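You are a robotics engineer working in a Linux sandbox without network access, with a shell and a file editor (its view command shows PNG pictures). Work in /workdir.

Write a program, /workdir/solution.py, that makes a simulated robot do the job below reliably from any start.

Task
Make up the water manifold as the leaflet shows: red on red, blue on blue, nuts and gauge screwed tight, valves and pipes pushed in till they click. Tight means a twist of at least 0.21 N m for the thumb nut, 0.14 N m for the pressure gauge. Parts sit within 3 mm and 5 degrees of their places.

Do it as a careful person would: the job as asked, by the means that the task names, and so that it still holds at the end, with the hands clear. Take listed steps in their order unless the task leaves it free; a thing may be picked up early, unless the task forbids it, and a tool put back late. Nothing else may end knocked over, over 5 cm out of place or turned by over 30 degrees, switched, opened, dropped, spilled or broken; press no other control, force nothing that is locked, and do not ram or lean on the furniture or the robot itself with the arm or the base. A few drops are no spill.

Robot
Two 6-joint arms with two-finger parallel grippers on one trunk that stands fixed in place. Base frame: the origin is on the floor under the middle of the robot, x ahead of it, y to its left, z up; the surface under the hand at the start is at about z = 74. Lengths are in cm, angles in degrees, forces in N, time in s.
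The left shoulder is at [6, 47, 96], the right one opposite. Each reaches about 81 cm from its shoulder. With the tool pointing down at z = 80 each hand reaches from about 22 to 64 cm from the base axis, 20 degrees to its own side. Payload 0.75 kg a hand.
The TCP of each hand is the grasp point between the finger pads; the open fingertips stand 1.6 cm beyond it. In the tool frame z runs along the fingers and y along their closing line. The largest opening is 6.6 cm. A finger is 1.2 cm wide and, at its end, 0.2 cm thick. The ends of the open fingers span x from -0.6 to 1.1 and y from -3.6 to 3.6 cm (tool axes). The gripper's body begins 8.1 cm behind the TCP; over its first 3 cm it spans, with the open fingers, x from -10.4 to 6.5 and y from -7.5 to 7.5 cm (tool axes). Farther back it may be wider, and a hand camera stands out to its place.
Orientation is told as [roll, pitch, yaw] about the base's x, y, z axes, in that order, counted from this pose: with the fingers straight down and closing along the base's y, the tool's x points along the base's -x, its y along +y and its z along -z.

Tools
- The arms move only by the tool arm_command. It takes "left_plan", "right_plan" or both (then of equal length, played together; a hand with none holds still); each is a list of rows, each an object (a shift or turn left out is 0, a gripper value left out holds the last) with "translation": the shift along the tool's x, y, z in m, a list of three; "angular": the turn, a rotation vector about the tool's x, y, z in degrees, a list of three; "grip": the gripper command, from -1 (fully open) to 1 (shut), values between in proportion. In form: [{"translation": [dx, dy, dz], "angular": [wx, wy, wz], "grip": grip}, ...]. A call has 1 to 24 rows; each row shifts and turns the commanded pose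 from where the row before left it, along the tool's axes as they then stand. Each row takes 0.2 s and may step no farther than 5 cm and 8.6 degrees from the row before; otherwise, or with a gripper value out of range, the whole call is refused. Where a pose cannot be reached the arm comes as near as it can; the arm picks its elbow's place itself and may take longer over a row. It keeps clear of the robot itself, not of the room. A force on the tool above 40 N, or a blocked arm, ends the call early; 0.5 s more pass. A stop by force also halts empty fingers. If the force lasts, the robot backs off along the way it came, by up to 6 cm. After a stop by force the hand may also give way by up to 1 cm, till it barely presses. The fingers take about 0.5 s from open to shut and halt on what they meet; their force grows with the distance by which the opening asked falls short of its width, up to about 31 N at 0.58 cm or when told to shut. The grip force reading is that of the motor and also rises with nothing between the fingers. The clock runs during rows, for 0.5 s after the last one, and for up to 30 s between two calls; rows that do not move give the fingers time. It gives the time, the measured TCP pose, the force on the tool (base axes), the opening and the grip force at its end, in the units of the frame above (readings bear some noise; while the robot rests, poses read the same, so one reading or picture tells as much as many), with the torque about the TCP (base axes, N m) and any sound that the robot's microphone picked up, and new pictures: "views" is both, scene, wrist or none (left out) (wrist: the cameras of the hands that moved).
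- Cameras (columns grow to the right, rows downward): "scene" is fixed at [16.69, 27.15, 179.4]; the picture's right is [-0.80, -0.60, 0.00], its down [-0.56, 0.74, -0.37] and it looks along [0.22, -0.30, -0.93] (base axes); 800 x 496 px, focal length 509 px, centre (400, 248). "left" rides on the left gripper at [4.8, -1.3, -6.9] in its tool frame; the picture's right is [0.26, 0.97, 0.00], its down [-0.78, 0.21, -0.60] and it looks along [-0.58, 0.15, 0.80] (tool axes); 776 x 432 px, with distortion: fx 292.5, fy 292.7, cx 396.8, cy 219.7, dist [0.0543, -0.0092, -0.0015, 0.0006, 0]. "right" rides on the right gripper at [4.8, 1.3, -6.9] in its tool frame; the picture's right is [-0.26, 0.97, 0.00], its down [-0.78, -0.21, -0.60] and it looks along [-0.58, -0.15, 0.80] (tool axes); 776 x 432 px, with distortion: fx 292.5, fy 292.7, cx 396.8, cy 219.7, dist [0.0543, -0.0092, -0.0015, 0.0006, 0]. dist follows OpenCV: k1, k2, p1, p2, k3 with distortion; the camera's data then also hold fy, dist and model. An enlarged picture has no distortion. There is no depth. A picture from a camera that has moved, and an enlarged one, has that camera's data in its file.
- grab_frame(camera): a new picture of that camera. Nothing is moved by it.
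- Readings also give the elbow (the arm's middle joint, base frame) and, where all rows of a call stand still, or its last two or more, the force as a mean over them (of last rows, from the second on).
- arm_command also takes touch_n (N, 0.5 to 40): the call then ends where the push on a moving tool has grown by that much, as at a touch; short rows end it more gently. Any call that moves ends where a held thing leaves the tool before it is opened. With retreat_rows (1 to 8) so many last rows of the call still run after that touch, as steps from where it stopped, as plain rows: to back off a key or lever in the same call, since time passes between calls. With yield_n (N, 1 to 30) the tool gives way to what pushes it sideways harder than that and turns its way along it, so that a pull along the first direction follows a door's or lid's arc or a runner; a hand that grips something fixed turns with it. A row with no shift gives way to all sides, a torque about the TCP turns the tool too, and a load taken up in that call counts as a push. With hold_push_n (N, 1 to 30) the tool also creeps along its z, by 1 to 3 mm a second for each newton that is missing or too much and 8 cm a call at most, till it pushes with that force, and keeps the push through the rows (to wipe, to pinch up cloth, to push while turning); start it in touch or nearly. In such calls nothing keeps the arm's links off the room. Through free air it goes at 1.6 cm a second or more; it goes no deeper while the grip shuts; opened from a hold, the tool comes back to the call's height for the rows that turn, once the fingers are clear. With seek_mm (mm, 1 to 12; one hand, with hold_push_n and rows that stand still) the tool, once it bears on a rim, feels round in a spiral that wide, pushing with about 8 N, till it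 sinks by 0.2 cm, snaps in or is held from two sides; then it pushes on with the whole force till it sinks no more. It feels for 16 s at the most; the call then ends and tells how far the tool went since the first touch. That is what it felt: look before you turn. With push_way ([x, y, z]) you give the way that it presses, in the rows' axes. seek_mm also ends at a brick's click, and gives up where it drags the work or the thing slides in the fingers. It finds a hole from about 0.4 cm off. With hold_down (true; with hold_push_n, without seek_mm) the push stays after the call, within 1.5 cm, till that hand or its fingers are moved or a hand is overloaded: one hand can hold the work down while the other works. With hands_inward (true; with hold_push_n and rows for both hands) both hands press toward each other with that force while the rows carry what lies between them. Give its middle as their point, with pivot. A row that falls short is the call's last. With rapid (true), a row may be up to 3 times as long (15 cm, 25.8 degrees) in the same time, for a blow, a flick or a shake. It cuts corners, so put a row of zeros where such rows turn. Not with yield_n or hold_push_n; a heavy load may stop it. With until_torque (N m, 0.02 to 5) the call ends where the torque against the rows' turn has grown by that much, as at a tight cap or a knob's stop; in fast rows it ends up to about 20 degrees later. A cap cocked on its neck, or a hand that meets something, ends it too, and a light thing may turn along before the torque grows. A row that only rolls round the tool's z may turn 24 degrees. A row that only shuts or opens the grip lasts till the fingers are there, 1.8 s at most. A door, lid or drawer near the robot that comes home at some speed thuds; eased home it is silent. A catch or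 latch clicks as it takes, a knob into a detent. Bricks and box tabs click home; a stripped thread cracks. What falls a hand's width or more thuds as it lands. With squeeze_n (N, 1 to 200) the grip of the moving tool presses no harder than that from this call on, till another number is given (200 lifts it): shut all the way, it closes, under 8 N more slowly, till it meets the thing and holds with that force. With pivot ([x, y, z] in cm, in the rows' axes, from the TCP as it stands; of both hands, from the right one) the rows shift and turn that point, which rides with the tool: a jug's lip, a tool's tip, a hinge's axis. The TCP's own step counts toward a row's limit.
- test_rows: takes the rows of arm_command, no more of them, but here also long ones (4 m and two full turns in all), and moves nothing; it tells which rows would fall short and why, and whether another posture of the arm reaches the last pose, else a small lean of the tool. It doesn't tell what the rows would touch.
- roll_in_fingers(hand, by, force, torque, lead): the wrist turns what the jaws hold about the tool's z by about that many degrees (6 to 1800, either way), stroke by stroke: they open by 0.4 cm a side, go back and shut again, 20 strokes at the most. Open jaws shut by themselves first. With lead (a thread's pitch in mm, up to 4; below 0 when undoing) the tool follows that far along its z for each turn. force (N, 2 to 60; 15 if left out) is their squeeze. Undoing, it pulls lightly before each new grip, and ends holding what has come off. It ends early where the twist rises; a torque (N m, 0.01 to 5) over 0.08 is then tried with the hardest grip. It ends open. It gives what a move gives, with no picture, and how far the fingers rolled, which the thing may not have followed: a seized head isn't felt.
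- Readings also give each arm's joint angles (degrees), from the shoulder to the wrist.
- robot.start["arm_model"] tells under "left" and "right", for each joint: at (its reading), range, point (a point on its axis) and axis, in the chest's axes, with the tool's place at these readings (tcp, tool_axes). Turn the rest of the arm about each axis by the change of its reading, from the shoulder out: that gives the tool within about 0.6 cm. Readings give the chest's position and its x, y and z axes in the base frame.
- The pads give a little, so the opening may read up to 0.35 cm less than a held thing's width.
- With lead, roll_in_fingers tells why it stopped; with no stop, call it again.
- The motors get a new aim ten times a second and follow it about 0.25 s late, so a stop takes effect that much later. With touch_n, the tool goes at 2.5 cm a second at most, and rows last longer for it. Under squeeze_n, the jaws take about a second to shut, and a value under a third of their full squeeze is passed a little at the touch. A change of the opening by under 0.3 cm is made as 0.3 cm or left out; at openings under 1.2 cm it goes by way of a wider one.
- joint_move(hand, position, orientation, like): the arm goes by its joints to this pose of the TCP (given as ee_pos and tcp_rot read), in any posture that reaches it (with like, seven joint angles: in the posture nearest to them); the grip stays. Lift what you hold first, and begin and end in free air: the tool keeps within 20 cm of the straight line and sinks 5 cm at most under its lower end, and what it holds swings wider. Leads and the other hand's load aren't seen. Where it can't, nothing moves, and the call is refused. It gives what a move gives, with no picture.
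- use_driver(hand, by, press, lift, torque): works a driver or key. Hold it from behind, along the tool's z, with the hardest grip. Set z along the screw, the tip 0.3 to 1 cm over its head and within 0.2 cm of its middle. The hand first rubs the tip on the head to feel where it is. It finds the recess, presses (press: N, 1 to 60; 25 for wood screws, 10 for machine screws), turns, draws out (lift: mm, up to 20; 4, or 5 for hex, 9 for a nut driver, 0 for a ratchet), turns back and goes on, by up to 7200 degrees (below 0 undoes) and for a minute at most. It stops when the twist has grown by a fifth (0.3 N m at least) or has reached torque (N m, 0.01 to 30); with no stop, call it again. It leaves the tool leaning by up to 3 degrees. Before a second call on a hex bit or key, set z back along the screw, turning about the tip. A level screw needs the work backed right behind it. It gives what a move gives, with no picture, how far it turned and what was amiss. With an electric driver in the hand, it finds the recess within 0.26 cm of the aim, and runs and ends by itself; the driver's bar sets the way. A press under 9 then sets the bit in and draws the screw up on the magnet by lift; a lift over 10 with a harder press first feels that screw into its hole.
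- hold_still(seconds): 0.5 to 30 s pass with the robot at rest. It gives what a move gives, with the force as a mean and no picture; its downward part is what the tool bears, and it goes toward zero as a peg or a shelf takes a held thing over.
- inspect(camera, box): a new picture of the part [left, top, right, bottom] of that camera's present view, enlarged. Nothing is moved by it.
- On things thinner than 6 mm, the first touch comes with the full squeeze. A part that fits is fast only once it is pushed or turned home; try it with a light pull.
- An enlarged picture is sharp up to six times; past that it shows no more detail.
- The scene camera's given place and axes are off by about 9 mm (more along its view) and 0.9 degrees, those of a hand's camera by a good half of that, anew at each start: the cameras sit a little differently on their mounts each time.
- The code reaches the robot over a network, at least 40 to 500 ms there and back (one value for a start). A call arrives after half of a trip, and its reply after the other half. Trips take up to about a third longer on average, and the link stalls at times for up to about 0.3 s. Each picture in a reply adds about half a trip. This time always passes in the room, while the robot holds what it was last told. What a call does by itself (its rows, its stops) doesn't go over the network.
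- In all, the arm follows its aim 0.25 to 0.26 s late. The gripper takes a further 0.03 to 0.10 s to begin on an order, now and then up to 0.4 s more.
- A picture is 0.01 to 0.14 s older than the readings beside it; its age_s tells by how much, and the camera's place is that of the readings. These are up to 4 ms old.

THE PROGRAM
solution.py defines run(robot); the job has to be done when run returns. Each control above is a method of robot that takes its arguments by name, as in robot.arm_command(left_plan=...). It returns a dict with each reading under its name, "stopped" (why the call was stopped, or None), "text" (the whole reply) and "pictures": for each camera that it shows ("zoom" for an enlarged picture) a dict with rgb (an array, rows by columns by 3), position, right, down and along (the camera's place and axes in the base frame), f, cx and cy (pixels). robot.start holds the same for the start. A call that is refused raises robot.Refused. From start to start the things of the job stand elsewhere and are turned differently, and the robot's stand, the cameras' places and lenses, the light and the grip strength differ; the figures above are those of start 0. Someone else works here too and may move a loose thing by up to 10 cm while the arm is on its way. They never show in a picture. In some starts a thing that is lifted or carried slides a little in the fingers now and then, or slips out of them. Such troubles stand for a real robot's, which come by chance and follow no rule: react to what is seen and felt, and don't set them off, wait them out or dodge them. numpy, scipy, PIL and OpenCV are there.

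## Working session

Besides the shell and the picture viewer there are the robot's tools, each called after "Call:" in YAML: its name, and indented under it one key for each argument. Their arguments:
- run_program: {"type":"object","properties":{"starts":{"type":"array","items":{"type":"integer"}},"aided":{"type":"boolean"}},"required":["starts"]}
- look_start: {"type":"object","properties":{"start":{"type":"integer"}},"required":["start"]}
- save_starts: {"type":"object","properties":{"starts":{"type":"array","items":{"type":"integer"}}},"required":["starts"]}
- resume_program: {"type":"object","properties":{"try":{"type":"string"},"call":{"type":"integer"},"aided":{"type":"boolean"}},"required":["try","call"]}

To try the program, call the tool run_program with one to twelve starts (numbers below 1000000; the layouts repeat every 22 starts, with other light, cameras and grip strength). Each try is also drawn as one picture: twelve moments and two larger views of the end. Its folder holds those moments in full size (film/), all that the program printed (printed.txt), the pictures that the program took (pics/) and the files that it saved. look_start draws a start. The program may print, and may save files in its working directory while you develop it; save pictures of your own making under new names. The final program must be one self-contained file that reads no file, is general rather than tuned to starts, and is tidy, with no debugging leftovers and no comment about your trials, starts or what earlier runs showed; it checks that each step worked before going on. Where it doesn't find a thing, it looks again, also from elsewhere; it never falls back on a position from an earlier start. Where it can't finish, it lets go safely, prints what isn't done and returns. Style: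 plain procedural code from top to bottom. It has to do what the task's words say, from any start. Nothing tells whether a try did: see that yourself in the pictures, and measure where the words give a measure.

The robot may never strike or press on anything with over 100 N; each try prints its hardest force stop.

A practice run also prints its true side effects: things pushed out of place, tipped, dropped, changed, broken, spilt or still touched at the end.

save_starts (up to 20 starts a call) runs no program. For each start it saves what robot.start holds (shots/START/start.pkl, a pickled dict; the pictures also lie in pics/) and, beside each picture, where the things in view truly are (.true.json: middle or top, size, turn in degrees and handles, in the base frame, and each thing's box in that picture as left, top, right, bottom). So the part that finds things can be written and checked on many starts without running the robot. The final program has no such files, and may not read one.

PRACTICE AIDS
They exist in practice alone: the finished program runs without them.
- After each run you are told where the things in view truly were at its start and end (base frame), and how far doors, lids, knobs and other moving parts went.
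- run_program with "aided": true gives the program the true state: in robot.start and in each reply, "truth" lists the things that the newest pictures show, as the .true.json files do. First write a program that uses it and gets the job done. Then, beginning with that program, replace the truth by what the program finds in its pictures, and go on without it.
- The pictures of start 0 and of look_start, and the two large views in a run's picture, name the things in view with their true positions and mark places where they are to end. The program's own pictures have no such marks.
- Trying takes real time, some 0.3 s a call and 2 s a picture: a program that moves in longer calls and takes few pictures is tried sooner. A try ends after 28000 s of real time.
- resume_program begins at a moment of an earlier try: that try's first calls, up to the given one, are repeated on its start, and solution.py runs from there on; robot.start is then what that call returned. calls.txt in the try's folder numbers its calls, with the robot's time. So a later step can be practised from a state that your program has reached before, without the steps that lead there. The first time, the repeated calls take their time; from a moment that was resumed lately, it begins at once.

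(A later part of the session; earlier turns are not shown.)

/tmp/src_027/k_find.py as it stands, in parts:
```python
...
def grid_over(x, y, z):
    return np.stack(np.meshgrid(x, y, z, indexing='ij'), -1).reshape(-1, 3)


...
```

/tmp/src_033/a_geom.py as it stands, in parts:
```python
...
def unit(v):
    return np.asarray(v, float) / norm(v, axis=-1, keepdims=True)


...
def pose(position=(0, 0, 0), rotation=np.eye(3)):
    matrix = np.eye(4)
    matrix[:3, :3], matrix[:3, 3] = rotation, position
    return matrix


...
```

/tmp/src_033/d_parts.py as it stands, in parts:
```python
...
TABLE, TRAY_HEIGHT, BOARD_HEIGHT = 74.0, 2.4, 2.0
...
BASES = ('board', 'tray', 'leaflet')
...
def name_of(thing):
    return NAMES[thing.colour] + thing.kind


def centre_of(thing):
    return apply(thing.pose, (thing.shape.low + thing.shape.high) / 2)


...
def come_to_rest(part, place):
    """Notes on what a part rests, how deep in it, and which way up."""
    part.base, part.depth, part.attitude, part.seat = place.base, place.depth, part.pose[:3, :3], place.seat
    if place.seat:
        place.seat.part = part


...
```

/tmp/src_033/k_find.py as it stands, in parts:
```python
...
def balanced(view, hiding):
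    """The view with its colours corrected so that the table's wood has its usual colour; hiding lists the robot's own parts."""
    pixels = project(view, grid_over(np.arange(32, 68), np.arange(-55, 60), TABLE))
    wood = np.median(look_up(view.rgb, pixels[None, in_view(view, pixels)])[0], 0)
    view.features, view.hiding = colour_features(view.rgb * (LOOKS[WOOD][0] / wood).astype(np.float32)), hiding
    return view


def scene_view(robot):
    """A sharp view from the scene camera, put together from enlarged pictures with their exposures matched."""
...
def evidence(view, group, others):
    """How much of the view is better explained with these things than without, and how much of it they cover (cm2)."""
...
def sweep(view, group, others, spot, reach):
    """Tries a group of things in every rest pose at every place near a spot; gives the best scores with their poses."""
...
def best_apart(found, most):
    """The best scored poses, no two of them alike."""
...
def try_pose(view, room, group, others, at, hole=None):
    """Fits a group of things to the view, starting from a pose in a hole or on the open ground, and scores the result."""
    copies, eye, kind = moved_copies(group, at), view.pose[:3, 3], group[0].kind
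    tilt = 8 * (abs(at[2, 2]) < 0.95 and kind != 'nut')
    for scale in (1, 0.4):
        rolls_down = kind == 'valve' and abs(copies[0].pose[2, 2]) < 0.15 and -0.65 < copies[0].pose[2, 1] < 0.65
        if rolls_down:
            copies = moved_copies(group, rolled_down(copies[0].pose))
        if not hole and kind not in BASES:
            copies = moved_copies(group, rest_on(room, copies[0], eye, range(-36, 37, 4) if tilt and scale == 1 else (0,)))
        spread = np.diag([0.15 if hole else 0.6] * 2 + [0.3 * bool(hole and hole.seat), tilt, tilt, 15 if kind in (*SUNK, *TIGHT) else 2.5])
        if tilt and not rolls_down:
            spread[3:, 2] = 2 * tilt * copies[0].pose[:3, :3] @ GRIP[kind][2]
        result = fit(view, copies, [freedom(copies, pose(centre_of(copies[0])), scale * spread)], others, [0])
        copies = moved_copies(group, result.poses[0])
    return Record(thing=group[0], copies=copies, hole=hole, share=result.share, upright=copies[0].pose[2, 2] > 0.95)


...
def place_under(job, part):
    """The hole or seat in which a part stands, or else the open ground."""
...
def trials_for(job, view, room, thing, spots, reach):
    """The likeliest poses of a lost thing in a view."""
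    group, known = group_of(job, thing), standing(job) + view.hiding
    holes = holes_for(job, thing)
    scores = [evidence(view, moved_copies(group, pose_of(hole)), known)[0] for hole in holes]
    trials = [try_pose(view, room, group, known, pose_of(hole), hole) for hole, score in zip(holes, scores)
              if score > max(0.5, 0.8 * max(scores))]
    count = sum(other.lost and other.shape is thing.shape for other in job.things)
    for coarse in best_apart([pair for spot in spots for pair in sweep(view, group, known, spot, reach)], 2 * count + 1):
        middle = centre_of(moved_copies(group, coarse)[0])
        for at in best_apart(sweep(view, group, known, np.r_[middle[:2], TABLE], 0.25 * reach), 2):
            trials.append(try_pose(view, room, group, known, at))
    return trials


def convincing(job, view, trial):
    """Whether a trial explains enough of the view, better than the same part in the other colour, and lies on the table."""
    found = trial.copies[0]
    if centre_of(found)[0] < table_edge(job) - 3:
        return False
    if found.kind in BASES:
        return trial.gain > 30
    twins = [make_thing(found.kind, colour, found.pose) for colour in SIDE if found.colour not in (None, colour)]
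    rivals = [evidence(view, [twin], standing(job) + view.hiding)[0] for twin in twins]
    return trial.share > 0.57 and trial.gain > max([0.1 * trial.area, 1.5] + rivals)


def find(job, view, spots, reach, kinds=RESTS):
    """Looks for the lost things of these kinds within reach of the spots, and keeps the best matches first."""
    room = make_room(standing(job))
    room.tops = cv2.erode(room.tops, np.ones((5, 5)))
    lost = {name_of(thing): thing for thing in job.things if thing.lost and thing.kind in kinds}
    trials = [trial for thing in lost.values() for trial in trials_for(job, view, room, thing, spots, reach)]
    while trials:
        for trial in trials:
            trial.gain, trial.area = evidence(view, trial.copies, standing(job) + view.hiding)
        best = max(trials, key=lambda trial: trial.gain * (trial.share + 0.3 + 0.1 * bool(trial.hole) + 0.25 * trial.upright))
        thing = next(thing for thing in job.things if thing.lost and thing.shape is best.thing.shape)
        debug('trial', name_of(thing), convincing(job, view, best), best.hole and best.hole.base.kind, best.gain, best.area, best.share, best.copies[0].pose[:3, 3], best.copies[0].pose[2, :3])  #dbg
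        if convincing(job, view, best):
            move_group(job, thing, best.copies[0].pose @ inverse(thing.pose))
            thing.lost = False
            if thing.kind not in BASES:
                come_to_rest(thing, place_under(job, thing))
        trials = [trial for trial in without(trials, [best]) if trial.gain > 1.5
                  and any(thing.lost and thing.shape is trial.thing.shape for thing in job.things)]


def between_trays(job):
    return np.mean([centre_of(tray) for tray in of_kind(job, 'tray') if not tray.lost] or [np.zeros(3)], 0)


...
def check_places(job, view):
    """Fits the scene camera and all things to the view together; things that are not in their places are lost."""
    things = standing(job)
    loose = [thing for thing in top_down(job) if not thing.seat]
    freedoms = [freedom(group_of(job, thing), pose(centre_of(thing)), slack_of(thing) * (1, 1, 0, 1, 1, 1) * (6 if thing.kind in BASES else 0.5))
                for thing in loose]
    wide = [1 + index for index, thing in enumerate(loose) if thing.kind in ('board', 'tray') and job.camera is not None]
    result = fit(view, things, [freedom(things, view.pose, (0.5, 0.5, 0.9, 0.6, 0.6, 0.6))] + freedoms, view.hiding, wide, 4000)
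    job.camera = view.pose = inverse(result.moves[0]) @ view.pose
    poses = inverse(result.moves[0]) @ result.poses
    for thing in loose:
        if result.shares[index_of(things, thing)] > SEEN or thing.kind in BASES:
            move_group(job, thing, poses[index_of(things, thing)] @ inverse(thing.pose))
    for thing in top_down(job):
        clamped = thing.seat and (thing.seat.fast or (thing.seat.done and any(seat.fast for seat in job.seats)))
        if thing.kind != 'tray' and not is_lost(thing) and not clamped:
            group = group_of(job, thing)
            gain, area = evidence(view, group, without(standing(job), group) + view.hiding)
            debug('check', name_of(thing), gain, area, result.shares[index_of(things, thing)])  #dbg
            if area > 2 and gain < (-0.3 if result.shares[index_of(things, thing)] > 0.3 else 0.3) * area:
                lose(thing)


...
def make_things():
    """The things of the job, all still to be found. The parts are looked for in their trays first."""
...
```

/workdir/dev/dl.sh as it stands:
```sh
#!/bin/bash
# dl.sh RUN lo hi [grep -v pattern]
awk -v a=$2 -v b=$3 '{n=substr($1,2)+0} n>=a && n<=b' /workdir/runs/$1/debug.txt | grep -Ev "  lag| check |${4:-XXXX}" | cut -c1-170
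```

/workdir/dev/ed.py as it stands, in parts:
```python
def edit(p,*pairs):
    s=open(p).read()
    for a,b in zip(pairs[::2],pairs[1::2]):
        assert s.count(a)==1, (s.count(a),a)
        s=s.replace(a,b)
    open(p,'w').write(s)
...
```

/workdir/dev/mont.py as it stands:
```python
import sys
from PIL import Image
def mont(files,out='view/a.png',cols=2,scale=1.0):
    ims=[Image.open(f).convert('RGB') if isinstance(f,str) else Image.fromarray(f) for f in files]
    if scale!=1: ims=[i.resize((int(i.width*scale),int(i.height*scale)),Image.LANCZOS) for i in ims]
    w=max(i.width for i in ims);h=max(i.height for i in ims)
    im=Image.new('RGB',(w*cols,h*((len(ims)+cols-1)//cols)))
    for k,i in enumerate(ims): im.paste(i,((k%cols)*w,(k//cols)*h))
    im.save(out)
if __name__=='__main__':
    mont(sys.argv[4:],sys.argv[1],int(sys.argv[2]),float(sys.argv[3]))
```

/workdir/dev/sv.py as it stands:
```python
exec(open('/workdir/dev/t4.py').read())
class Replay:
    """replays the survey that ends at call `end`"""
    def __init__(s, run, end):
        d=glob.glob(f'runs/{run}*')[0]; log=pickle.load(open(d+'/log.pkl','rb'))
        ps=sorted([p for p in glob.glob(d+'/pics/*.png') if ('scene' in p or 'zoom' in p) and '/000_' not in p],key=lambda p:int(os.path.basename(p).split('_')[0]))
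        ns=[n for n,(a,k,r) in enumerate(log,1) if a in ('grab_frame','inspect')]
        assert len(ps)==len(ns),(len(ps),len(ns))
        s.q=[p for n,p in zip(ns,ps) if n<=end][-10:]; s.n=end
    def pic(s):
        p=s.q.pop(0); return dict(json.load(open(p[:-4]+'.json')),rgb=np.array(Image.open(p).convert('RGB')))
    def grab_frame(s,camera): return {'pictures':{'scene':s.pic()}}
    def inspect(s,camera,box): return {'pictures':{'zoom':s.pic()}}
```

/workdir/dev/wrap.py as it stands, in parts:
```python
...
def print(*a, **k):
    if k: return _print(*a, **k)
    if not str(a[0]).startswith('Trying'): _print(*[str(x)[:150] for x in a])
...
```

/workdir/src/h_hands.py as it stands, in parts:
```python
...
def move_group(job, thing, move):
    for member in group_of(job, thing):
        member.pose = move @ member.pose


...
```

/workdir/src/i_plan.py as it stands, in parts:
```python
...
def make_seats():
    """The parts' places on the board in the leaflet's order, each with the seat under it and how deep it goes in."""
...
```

```bash
cd /workdir && cat > /tmp/e.py <<'EOF'
exec(open('dev/ed.py').read())
edit('src/k_find.py',
"""        if tilt and not rolls_down:
""","""        if kind in BASES:
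            spread[:3, 2] = 1.5 * unit(eye - centre_of(copies[0]))
        if tilt and not rolls_down:
""",
"""    count = sum(other.lost and other.shape is thing.shape for other in job.things)
    for coarse in best_apart([pair for spot in spots for pair in sweep(view, group, known, spot, reach)], 2 * count + 1):
""","""    lost = [other for other in job.things if other.lost and other.shape is thing.shape]
    trials += [try_pose(view, room, group, known, other.pose) for other in lost
               if thing.kind not in BASES and evidence(view, [other], known)[0] > 0.5]
    for coarse in best_apart([pair for spot in spots for pair in sweep(view, group, known, spot, reach)], 2 * len(lost) + 1):
""",
"        return trial.gain > 30\n","        return trial.gain > 15\n",
"    return trial.share > 0.57 and trial.gain > max([0.1 * trial.area, 1.5] + rivals)\n",
"    return trial.share > 0.57 and trial.gain > max([0.1 * trial.area, 1.5] + rivals) and trial.area > 25 * (found.kind == 'bar')\n",
"""            if thing.kind not in BASES:
                come_to_rest(thing, place_under(job, thing))
""","""            if thing.kind in BASES:
                sight = view.pose[:3, 3] - centre_of(thing)
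                move_group(job, thing, pose(sight / sight[2] * (TABLE - thing.pose[2, 3])))
            else:
                come_to_rest(thing, place_under(job, thing))
""",
"(-0.3 if result","(-0.75 if result")
EOF
python3 /tmp/e.py; cat > /tmp/t.py <<'EOF'
import sys; sys.argv.append('-v')
exec(open('/workdir/dev/sv.py').read())
def debug(*a):
    if a[0]=='trial' and a[1].split()[-1] in BASES: print(a[1],a[2],'%.0f/%.0f %.2f %.1f |'%(a[4],a[5],a[6],a[7][2]),end=' ')
for s in sys.argv[1:-1]:
    run='033_start'+s; t=time.time()
    view=balanced(scene_view(Replay(run,12)),[])
    job=Record(things=make_things(),arms=[],seats=make_seats(),camera=None)
    print(s,end=' ')
    find(job, view, grid_over(48, (-36, 0, 36), TABLE), 20, ('board', 'tray'))
    find(job, view, grid_over(*between_trays(job)[:2] + (30, 0), TABLE), 14, ('leaflet',))
    check_places(job,view)
    print([name_of(t) for t in job.things if t.lost])
EOF
(python3 /tmp/t.py 56 49 48 62 66 223 > /tmp/o1 2>&1 & python3 /tmp/t.py 52 53 54 58 60 61 > /tmp/o2 2>&1; wait); cat /tmp/o1 /tmp/o2
```

```text
56 blue tray True 144/257 0.74 71.1 | red tray True 123/195 0.70 73.1 | board True 26/40 0.94 71.7 | leaflet True 642/1371 0.98 72.0 | ['red valve', 'gauge']
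49 board True 140/234 0.98 73.2 | red tray True 161/267 0.74 73.3 | blue tray True 98/481 0.70 73.2 | leaflet True 801/2097 0.78 74.1 | ['red valve', 'gauge']
48 board True 289/247 0.82 75.0 | red tray True 175/276 0.61 74.5 | blue tray True 165/503 0.47 74.8 | leaflet True 1092/2631 0.69 76.4 | ['blue valve', 'gauge']
62 board True 336/216 0.99 75.8 | red tray True 138/178 0.87 75.6 | blue tray True 99/244 0.68 76.2 | leaflet True 599/1306 0.69 76.0 | ['blue valve', 'gauge']
66 board True 340/231 0.94 72.3 | red tray True 132/187 0.83 73.3 | blue tray True 87/226 0.80 71.5 | leaflet True 342/1287 0.96 72.4 | ['gauge']
223 board True 326/236 0.97 72.6 | red tray True 190/276 0.90 72.7 | blue tray True 76/409 0.53 72.4 | leaflet True 918/2089 0.55 74.3 | ['bar', 'blue valve', 'blue valve', 'blue pipe', 'gauge']
52 board True 326/205 0.99 74.3 | blue tray True 185/284 0.81 75.0 | red tray True 117/183 0.81 74.0 | leaflet True 592/1421 0.85 73.1 | []
53 board True 346/221 0.99 74.6 | red tray True 119/176 0.74 74.7 | blue tray True 96/212 0.63 74.8 | leaflet True 452/985 0.90 75.4 | ['red valve', 'blue valve', 'gauge']
54 board True 289/200 0.96 74.0 | blue tray True 103/311 0.59 73.8 | red tray True 80/165 0.69 74.5 | leaflet True 797/1682 0.63 74.8 | ['red valve', 'blue valve', 'gauge']
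58 board True 333/212 0.98 74.5 | red tray True 111/174 0.84 75.4 | blue tray True 74/267 0.64 73.7 | leaflet True 645/1338 0.84 73.9 | ['blue valve', 'gauge']
60 board True 355/230 1.00 73.4 | red tray True 123/164 0.84 73.5 | blue tray True 113/268 0.66 73.5 | leaflet True 599/1297 0.87 73.4 | ['blue valve', 'gauge']
61 board True 328/210 0.99 75.1 | red tray True 138/189 0.87 75.0 | blue tray True 131/251 0.78 75.1 | leaflet True 464/1073 0.83 75.4 | ['blue valve']
```

```bash
cd /workdir && for s in 60 62 223 58 52; do echo "--- $s"; grep -E "==" runs/033_start$s/debug.txt | grep -B2 -A2 -E "SETBACK" | cut -c1-150; done
```

```text
--- 60
#784 1853s == put red valve True [-0.08  0.12  0.32 -0.07  0.49  1.9 ]
#784 1853s == route blue pipe right 2.80 [ 46.9  -23.79  74.3 ] lean 29.85
#791 1880s == SETBACK the blue pipe is not where it was
#806 1894s == survey; lost []
#806 1894s == route blue pipe right 2.91 [ 40.63 -23.85  74.3 ] lean 29.88
#811 1920s == SETBACK the blue pipe is not where it was
#826 1934s == survey; lost ['blue pipe']
#830 1955s == route blue pipe right 4.64 [ 47.12 -23.79  74.3 ] lean 30.02
--
#866 2028s == put blue pipe True [ 0.05 -0.03  0.12 -0.2   0.53  0.33]
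#866 2028s == route blue pipe right 14.74 [ 36.59 -24.95  81.81] lean 30.20
#871 2042s == SETBACK the blue pipe is not where it was
#886 2059s == survey; lost []
#886 2059s == route blue pipe right 1.64 [ 40.67 -23.9   74.3 ] lean 10.00
--- 62
#356 705s == put nut True [ 0.04  0.01  0.23 -0.08  0.04 -0.  ]
#356 705s == route nut right 15.36 [ 64.09 -30.36  76.4 ] lean 20.00
#363 726s == SETBACK the nut is not where it was
#378 738s == survey; lost []
#378 738s == route nut right 1.51 [ 56.27 -29.16  76.4 ] lean 0.00
#386 761s == SETBACK the nut is not where it was
#401 776s == survey; lost ['nut']
#403 785s == route nut right 19.68 [ 56.75 -29.05  77.91] lean 50.00
--
#699 1390s == rested blue valve [ 0.06 -0.08  0.05 -0.64 -0.32  0.81]
#699 1390s == route blue valve right 5.26 [ 50.97 -22.65  74.45] lean 29.69
#709 1407s == SETBACK the blue valve is not seen in the hand
#713 1414s == SETBACK the blue valve is not seen in the hand
#721 1430s == arm_command stopped: stopped in row 2 (right hand): the force on the tool passed its limit at 40 N (the readings are from after the stop
#722 1433s == arm_command stopped: stopped in row 8 (right hand): the force on the tool passed its limit at 47 N (the readings are from after the stop
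--
#824 1607s == route blue valve right 25.37 [ 51.59 -35.23  77.64] lean 39.20
#838 1635s == arm_command stopped: stopped in row 4 (right hand): the held thing left the tool; the commanded pose is now the measured one heard: None
#843 1640s == SETBACK the blue valve slipped out of the fingers
#858 1650s == survey; lost []
#858 1650s == route blue valve right 27.28 [ 51.06 -34.4   77.82] lean 42.46
--- 223
#142 309s == put blue header False [-0.02 -0.03  0.07  0.16 -0.45  0.  ]
#142 309s == route red header left 0.29 [44.84 56.29 76.4 ] lean 0.00
#149 334s == SETBACK the red header is not where it was
#164 347s == survey; lost []
#164 347s == route red header left 0.60 [42.8  53.84 76.4 ] lean 14.11
--
#648 1482s == put blue valve True [-0.16  0.04  0.03  0.2   0.67  0.33]
#648 1482s == route blue valve right 4.29 [45.31 -7.97 74.4 ] lean 20.00
#656 1509s == SETBACK the blue valve is not where it was
#671 1523s == survey; lost ['blue valve']
#678 1578s == route blue valve right 78.54 [30.5  -3.19 75.19] lean 3.52
#684 1603s == SETBACK no way to carry the blue valve was found
#699 1622s == survey; lost []
#699 1622s == route blue valve left 81.37 [30.5  -3.32 75.36] lean 2.12
--- 58
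#611 1418s == route blue valve right 2.07 [ 47.29 -22.15  74.48] lean 19.51
#650 1496s == arm_command stopped: stopped in row 4 (right hand): the force on the tool passed its limit at 53 N (the readings are from after the stop
#651 1498s == SETBACK the blue valve slipped out of the fingers
#666 1512s == survey; lost []
#666 1512s == route blue valve left 3.23 [40.5   2.2  80.01] lean 19.40
--
#887 1945s == arm_command stopped: None heard: snap
#892 1953s == put red valve True [-0.1  -0.13  0.1  -0.32  0.32  3.57]
#892 1953s == SETBACK the red valve is not home
#907 1968s == survey; lost []
#907 1968s == route red valve right 0.83 [27.26 -6.69 80.04] lean 10.77
--- 52
#827 1912s == put red pipe True [-0.06 -0.   -0.    0.3   0.13  0.37]
#827 1912s == route blue pipe right 5.07 [ 33.06 -27.15  74.3 ] lean 50.26
#844 1948s == SETBACK the blue pipe is not seen in the hand
#860 1978s == rested blue pipe [-0.02  0.05 -0.04 -0.24 -0.12  0.  ]
#875 1990s == survey; lost []
```

```bash
cd /workdir && sed -n 40,121p src/c_rays.py; cat src/g_room.py
```

```text
        if kind == 'lathe':
            for (r0, z0, material), (r1, z1, _) in zip(data, data[1:]):
                bands.append([*frame[:3, 3], *frame[:3, 2], r0, z0, r1, z1 + 1e-4 * (z0 == z1), material])
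            for radius, height, _ in data:
                corners += list(apply(frame, np.c_[polygon(4, radius * 1.42), [height] * 4]))
                if radius > 0:
                    angles = 2 * np.pi * steps(2 * np.pi * radius)
                    ring = np.c_[np.cos(angles), np.sin(angles), 0 * angles]
                    edges.append(np.c_[apply(frame, radius * ring + Z * height), np.cross(Z, ring) @ frame[:3, :3].T])
            continue
        low, high = apply(frame, data[0]), apply(frame, data[1])
        for starts, ends in ((low, np.roll(low, 1, 0)), (high, np.roll(high, 1, 0)), (low, high)):
            for a, b in zip(starts, ends):
                along = steps(norm(b - a))[:, None]
                edges.append(np.c_[a + along * (b - a), np.tile(unit(b - a), (len(along), 1))])
        planes.append(np.unique(ConvexHull(np.r_[low, high]).equations.round(5), axis=0))
        materials.append(data[2])
        corners += [*low, *high]
    most = max([len(p) for p in planes], default=1)
    planes = np.array([np.resize(p, (most, 4)) for p in planes]).reshape(-1, most, 4)
    return Record(bands=np.array(bands).reshape(-1, 11), planes=planes, materials=np.array(materials, int),
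                  edges=np.concatenate(edges), low=np.min(corners, 0), high=np.max(corners, 0))


def hit_shape(shape, eye, rays):
    """Distance to the first surface along each unit ray, in the shape's frame, and that surface's material."""
    distances = []
    if len(shape.bands):
        offset, axis = eye - shape.bands[:, :3], shape.bands[:, 3:6]
        r0, z0, r1, z1 = shape.bands[:, 6:10].T
        slope, height, climb = (r1 - r0) / (z1 - z0), (offset * axis).sum(1), rays @ axis.T
        radius = r0 + slope * (height - z0)
        a = 1 - climb ** 2 * (1 + slope ** 2)
        b = rays @ offset.T - climb * (height + slope * radius)
        root = np.sqrt(b * b - a * ((offset ** 2).sum(1) - height ** 2 - radius ** 2))
        both = np.stack([(-b - root) / a, (root - b) / a])
        level = height + both * climb
        distances.append(np.where((both > 0) & ((level - z0) * (level - z1) <= 0), both, np.inf).min(0))
    if len(shape.planes):
        closing = np.einsum('kmi,ni->mnk', shape.planes[..., :3], rays, optimize=True)
        crossing = -(shape.planes[..., :3] @ eye + shape.planes[..., 3]).T[:, None] / closing
        enter = np.where(closing < 0, crossing, -np.inf).max(0)
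        leave = np.where(closing >= 0, crossing, np.inf).min(0)
        distances.append(np.where((enter < leave) & (enter > 0), enter, np.inf))
    distances = np.concatenate(distances, 1)
    first = distances.argmin(1)
    return distances[np.arange(len(rays)), first], np.r_[shape.bands[:, 10].astype(int), shape.materials][first]


def cast(things, eye, rays):
    """Distance, material and index of the first thing along each unit ray from the eye."""
    distance, material, owner = np.full(len(rays), np.inf), np.full(len(rays), ANY), np.full(len(rays), -1)
    with np.errstate(divide='ignore', invalid='ignore'):
        for index, thing in enumerate(things):
            local_eye, local = apply(inverse(thing.pose), eye), thing.pose[:3, :3].T @ rays.T
            a, b = (thing.shape.low - local_eye)[:, None] / local, (thing.shape.high - local_eye)[:, None] / local
            enter, leave = np.minimum(a, b).max(0), np.maximum(a, b).min(0)
            near = np.flatnonzero((enter <= leave) & (leave > 0) & (enter < distance))
            if len(near):
                found, surface = hit_shape(thing.shape, local_eye, local.T[near])
                nearer = found < distance[near]
                near = near[nearer]
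                distance[near], material[near], owner[near] = found[nearer], surface[nearer], index
    return distance, material, owner


def outline_points(thing, eye):
    """Points and tangents along a thing's sharp edges and along the silhouettes of its cylinders."""
    local_eye, rows = apply(inverse(thing.pose), eye), [thing.shape.edges]
    for band in thing.shape.bands:
        centre, axis, (r0, z0, r1, z1) = band[:3], band[3:6], band[6:10]
        across = local_eye - centre - axis * ((local_eye - centre) @ axis)
        away = norm(across)
        if r0 == r1 and away > r0 * 1.05:
            along = (z0 + steps(abs(z1 - z0)) * (z1 - z0))[:, None] * axis + centre
            for side in (-1, 1):
                out = (across * r0 + side * np.sqrt(away ** 2 - r0 ** 2) * np.cross(axis, across)) / away ** 2
                rows.append(np.c_[along + r0 * out, np.tile(axis, (len(along), 1))])
    rows = np.concatenate(rows)
    return apply(thing.pose, rows[:, :3]), rows[:, 3:] @ thing.pose[:3, :3].T


# ---------------------------------------------------------------- free space

CELL = 0.25
# The boxes of the gripper's body in the tool's frame: rail, camera, motor block and wrist.
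HAND_BOXES = (((-2.2, 2.2), (-7.5, 7.5), (-9.3, -6.7)), ((2.2, 6.3), (-2.3, 2.3), (-8.7, -6.5)),
              ((-10.4, -2), (-2.4, 2.4), (-13, -8.7)), ((-3.2, 3.2), (-3.2, 3.2), (-23, -9.3)))
# Balls round the hand (x, y, z in the tool's frame, and radius) that the robot keeps off its own stand.
GUARD_BALLS = np.array([(0, 0, 0, 7.3), (0, 0, -9, 9.3), (-8, 0, -11, 6.1), (0, 0, -20, 6.5)])


def box_corners(thing):
    return apply(thing.pose, list(product(*zip(thing.shape.low, thing.shape.high))))


def make_room(things):
    """The things' heights as seen from above and, at each level, how far each spot lies beside what is higher."""
    things = [thing for thing in things if thing.kind != 'table']
    corners = np.concatenate([box_corners(thing) for thing in things] or [np.zeros((1, 3))])
    origin = np.r_[corners.min(0)[:2] - 5, TABLE]
    tops = np.full(((corners.max(0) + 5 - origin)[:2] / CELL).astype(int), TABLE)
    for thing in things:
        cells = ((box_corners(thing) - origin)[:, :2] / CELL).astype(int)
        x, y = np.mgrid[cells[:, 0].min():cells[:, 0].max() + 1, cells[:, 1].min():cells[:, 1].max() + 1].reshape(2, -1)
        eye = centre_of(thing) + Z * 400
        rays = unit(np.c_[origin[:2] + (np.c_[x, y] + 0.5) * CELL, np.full(len(x), eye[2] - 400)] - eye)
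        tops[x, y] = np.maximum(tops[x, y], eye[2] + cast([thing], eye, rays)[0] * rays[:, 2])
    beside = [np.zeros(tops.shape, np.uint8)]
    for level in np.arange(TABLE, tops.max() + 2 * CELL, CELL):
        free = cv2.distanceTransform((tops < level + 0.05).astype(np.uint8), cv2.DIST_L2, 5)
        beside.append((np.clip(free, 0.5, 25) * 10 - 5).astype(np.uint8))
    return Record(origin=origin, tops=tops, beside=np.array(beside))


def top_at(room, points):
    cells = np.clip(((points[..., :2] - room.origin[:2]) / CELL).astype(int), 0, np.array(room.tops.shape) - 1)
    return room.tops[cells[..., 0], cells[..., 1]]


def clearance(room, points, radii=0.0):
    """The least sideways gap between balls at these points and the things in the room; 0 or less where they touch."""
    cells = (points - room.origin) / CELL
    cells[..., 2] += 1 - radii / CELL
    x, y, z = (np.clip(cells[..., axis].astype(int), 0, size - 1) for axis, size in enumerate(np.roll(room.beside.shape, -1)))
    return (room.beside[z, x, y] * (CELL / 10) - radii).min(-1)


def spread_out(poses, points):
    """The points as they lie at each of the poses."""
    return points @ np.swapaxes(poses[..., :3, :3], -1, -2) + poses[..., None, :3, 3]


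def finger_section(z):
    """The least and greatest x of a finger, and its inner and outer face, at these z."""
    return [np.interp(-z, -FINGER[:, 0], column) for column in FINGER[:, 1:].T]


@cache
def hand_balls():
    """Points all over the shut hand in the tool's frame, each with a radius and with the way it moves as the hand opens."""
    rows = []
    for z in np.r_[np.arange(1.6, -2.0, -0.5), np.arange(-2.2, -7.5, -0.9)]:
        x0, x1, inner, outer = finger_section(z)
        rows += [(x, side * y, z, max(0, -0.05 * z), side / 2) for x in np.linspace(x0, x1, 4) for y in (inner, outer) for side in (-1, 1)]
    for limits in HAND_BOXES:
        axes = [np.linspace(low + 0.3, high - 0.3, int((high - low) / 1.9) + 2) for low, high in limits]
        rows += [(*point, 0.8, 0) for point in product(*axes) if any(value in axis[[0, -1]] for value, axis in zip(point, axes))]
    return np.array(rows)


def hand_clearance(room, tools, openings):
    """The gap between the room's things and the hand, at each of these tool poses."""
    balls = hand_balls()
    spread = tools[:, None, :3, 1] * np.reshape(openings, (-1, 1, 1)) * balls[:, 4:]
    return clearance(room, spread_out(tools, balls[:, :3]) + spread, balls[:, 3])


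def arm_clearance(room, arm, tools, openings):
    """The gap between the room's things and the hand with its forearm."""
    wrists = tools[:, :3, 3] - HAND_LENGTH * tools[:, :3, 2]
    forearms = wrists[:, None] + unit(arm.shoulder - wrists)[:, None] * np.arange(0, 25, 4)[:, None]
    return np.minimum(hand_clearance(room, tools, openings), clearance(room, forearms, 3.5))


def stand_clearance(arm, tools):
    """The gap between the hand and the robot's stand, which is a beam with a column under the shoulder."""
    x, y, z = np.moveaxis(spread_out(tools, GUARD_BALLS[:, :3]) - arm.shoulder, -1, 0)
    beam = np.hypot(np.maximum(x - 9.2, 0), np.maximum(z + 15.1, 0))
    column = np.hypot(np.maximum(np.hypot(x, y) - 7.2, 0), np.maximum(z + 6, 0))
    return (np.minimum(beam, column) - GUARD_BALLS[:, 3]).min(-1)


@cache
def skin_of(kind, colour):
    """Points all over a thing, in its own frame."""
    points = np.concatenate([outline_points(make_thing(kind, colour), eye)[0] for eye in 300 * np.eye(3)])
    return points[np.unique(np.round(points / 0.6), axis=0, return_index=True)[1]]
```

```bash
cd /workdir && bash dev/dl.sh 033_start60 784 830 'lag|check|settle' | cut -c1-160; python3 dev/mont.py view/a.png 2 1 runs/033_start60/v079[01].jpg runs/033_start60/v081[01].jpg
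```

```text
#784 1853s look 884 0.86 [ 0.   -0.   -0.03 -0.02 -0.07 -0.  ]
#784 1853s   focus board 863 0.86 [-0.    0.01  0.   -0.    0.   -0.06]
#784 1853s   focus valve 118 0.92 [ 0.13  0.06  0.32  0.5  -0.03  1.9 ]
#784 1853s == put red valve True [-0.08  0.12  0.32 -0.07  0.49  1.9 ]
#784 1853s == route blue pipe right 2.80 [ 46.9  -23.79  74.3 ] lean 29.85
#790 1878s look 512 0.85 [-0.01  0.01 -0.08 -0.04 -0.1  -0.05]
#790 1878s   focus tray 57 0.86 [-0.09 -0.03  0.   -0.   -0.   -0.31]
#790 1878s   focus pipe 4 0.00 [-0.02 -0.03 -0.    0.03 -0.02  0.  ]
#791 1880s look 525 0.85 [-0.02  0.01 -0.01  0.02 -0.04 -0.02]
#791 1880s   focus tray 57 0.86 [-0.02  0.01  0.   -0.    0.   -0.03]
#791 1880s   focus pipe 4 0.00 [-0.05 -0.03 -0.    0.02 -0.04  0.  ]
#791 1880s == SETBACK the blue pipe is not where it was
#806 1894s trial blue pipe True tray 9.63 10.13 1.00 [ 47.2  -23.75  74.3 ] [-0. -0.  1.]
#806 1894s == survey; lost []
#806 1894s == route blue pipe right 2.91 [ 40.63 -23.85  74.3 ] lean 29.88
#810 1918s look 677 0.87 [ 0.13  0.03 -0.01  0.02 -0.02 -0.34]
#810 1918s   focus tray 93 0.95 [-0.28 -0.13  0.    0.   -0.   -0.36]
#810 1918s   focus pipe 0 0.00 [ 0. -0.  0. -0. -0. -0.]
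#811 1920s look 671 0.86 [ 0.01  0.01  0.    0.    0.03 -0.05]
#811 1920s   focus tray 93 0.92 [-0.05 -0.    0.    0.    0.   -0.19]
#811 1920s   focus pipe 0 0.00 [ 0.  0.  0.  0.  0. -0.]
#811 1920s == SETBACK the blue pipe is not where it was
#826 1934s == survey; lost ['blue pipe']
#828 1949s look 282 0.91 [ 0.15  0.04  0.09 -0.01 -0.22 -0.13]
#828 1949s trial blue pipe False None -3.66 14.78 0.45 [ 45.6  -22.12  77.11] [0.09 0.97 0.22]
#830 1955s look 254 0.90 [ 0.09  0.06  0.08 -0.1  -0.01 -0.05]
#830 1955s trial blue pipe True None 3.79 9.80 0.64 [ 36.72 -24.86  81.81] [-0.4   0.79 -0.47]
#830 1955s == route blue pipe right 4.64 [ 47.12 -23.79  74.3 ] lean 30.02
```

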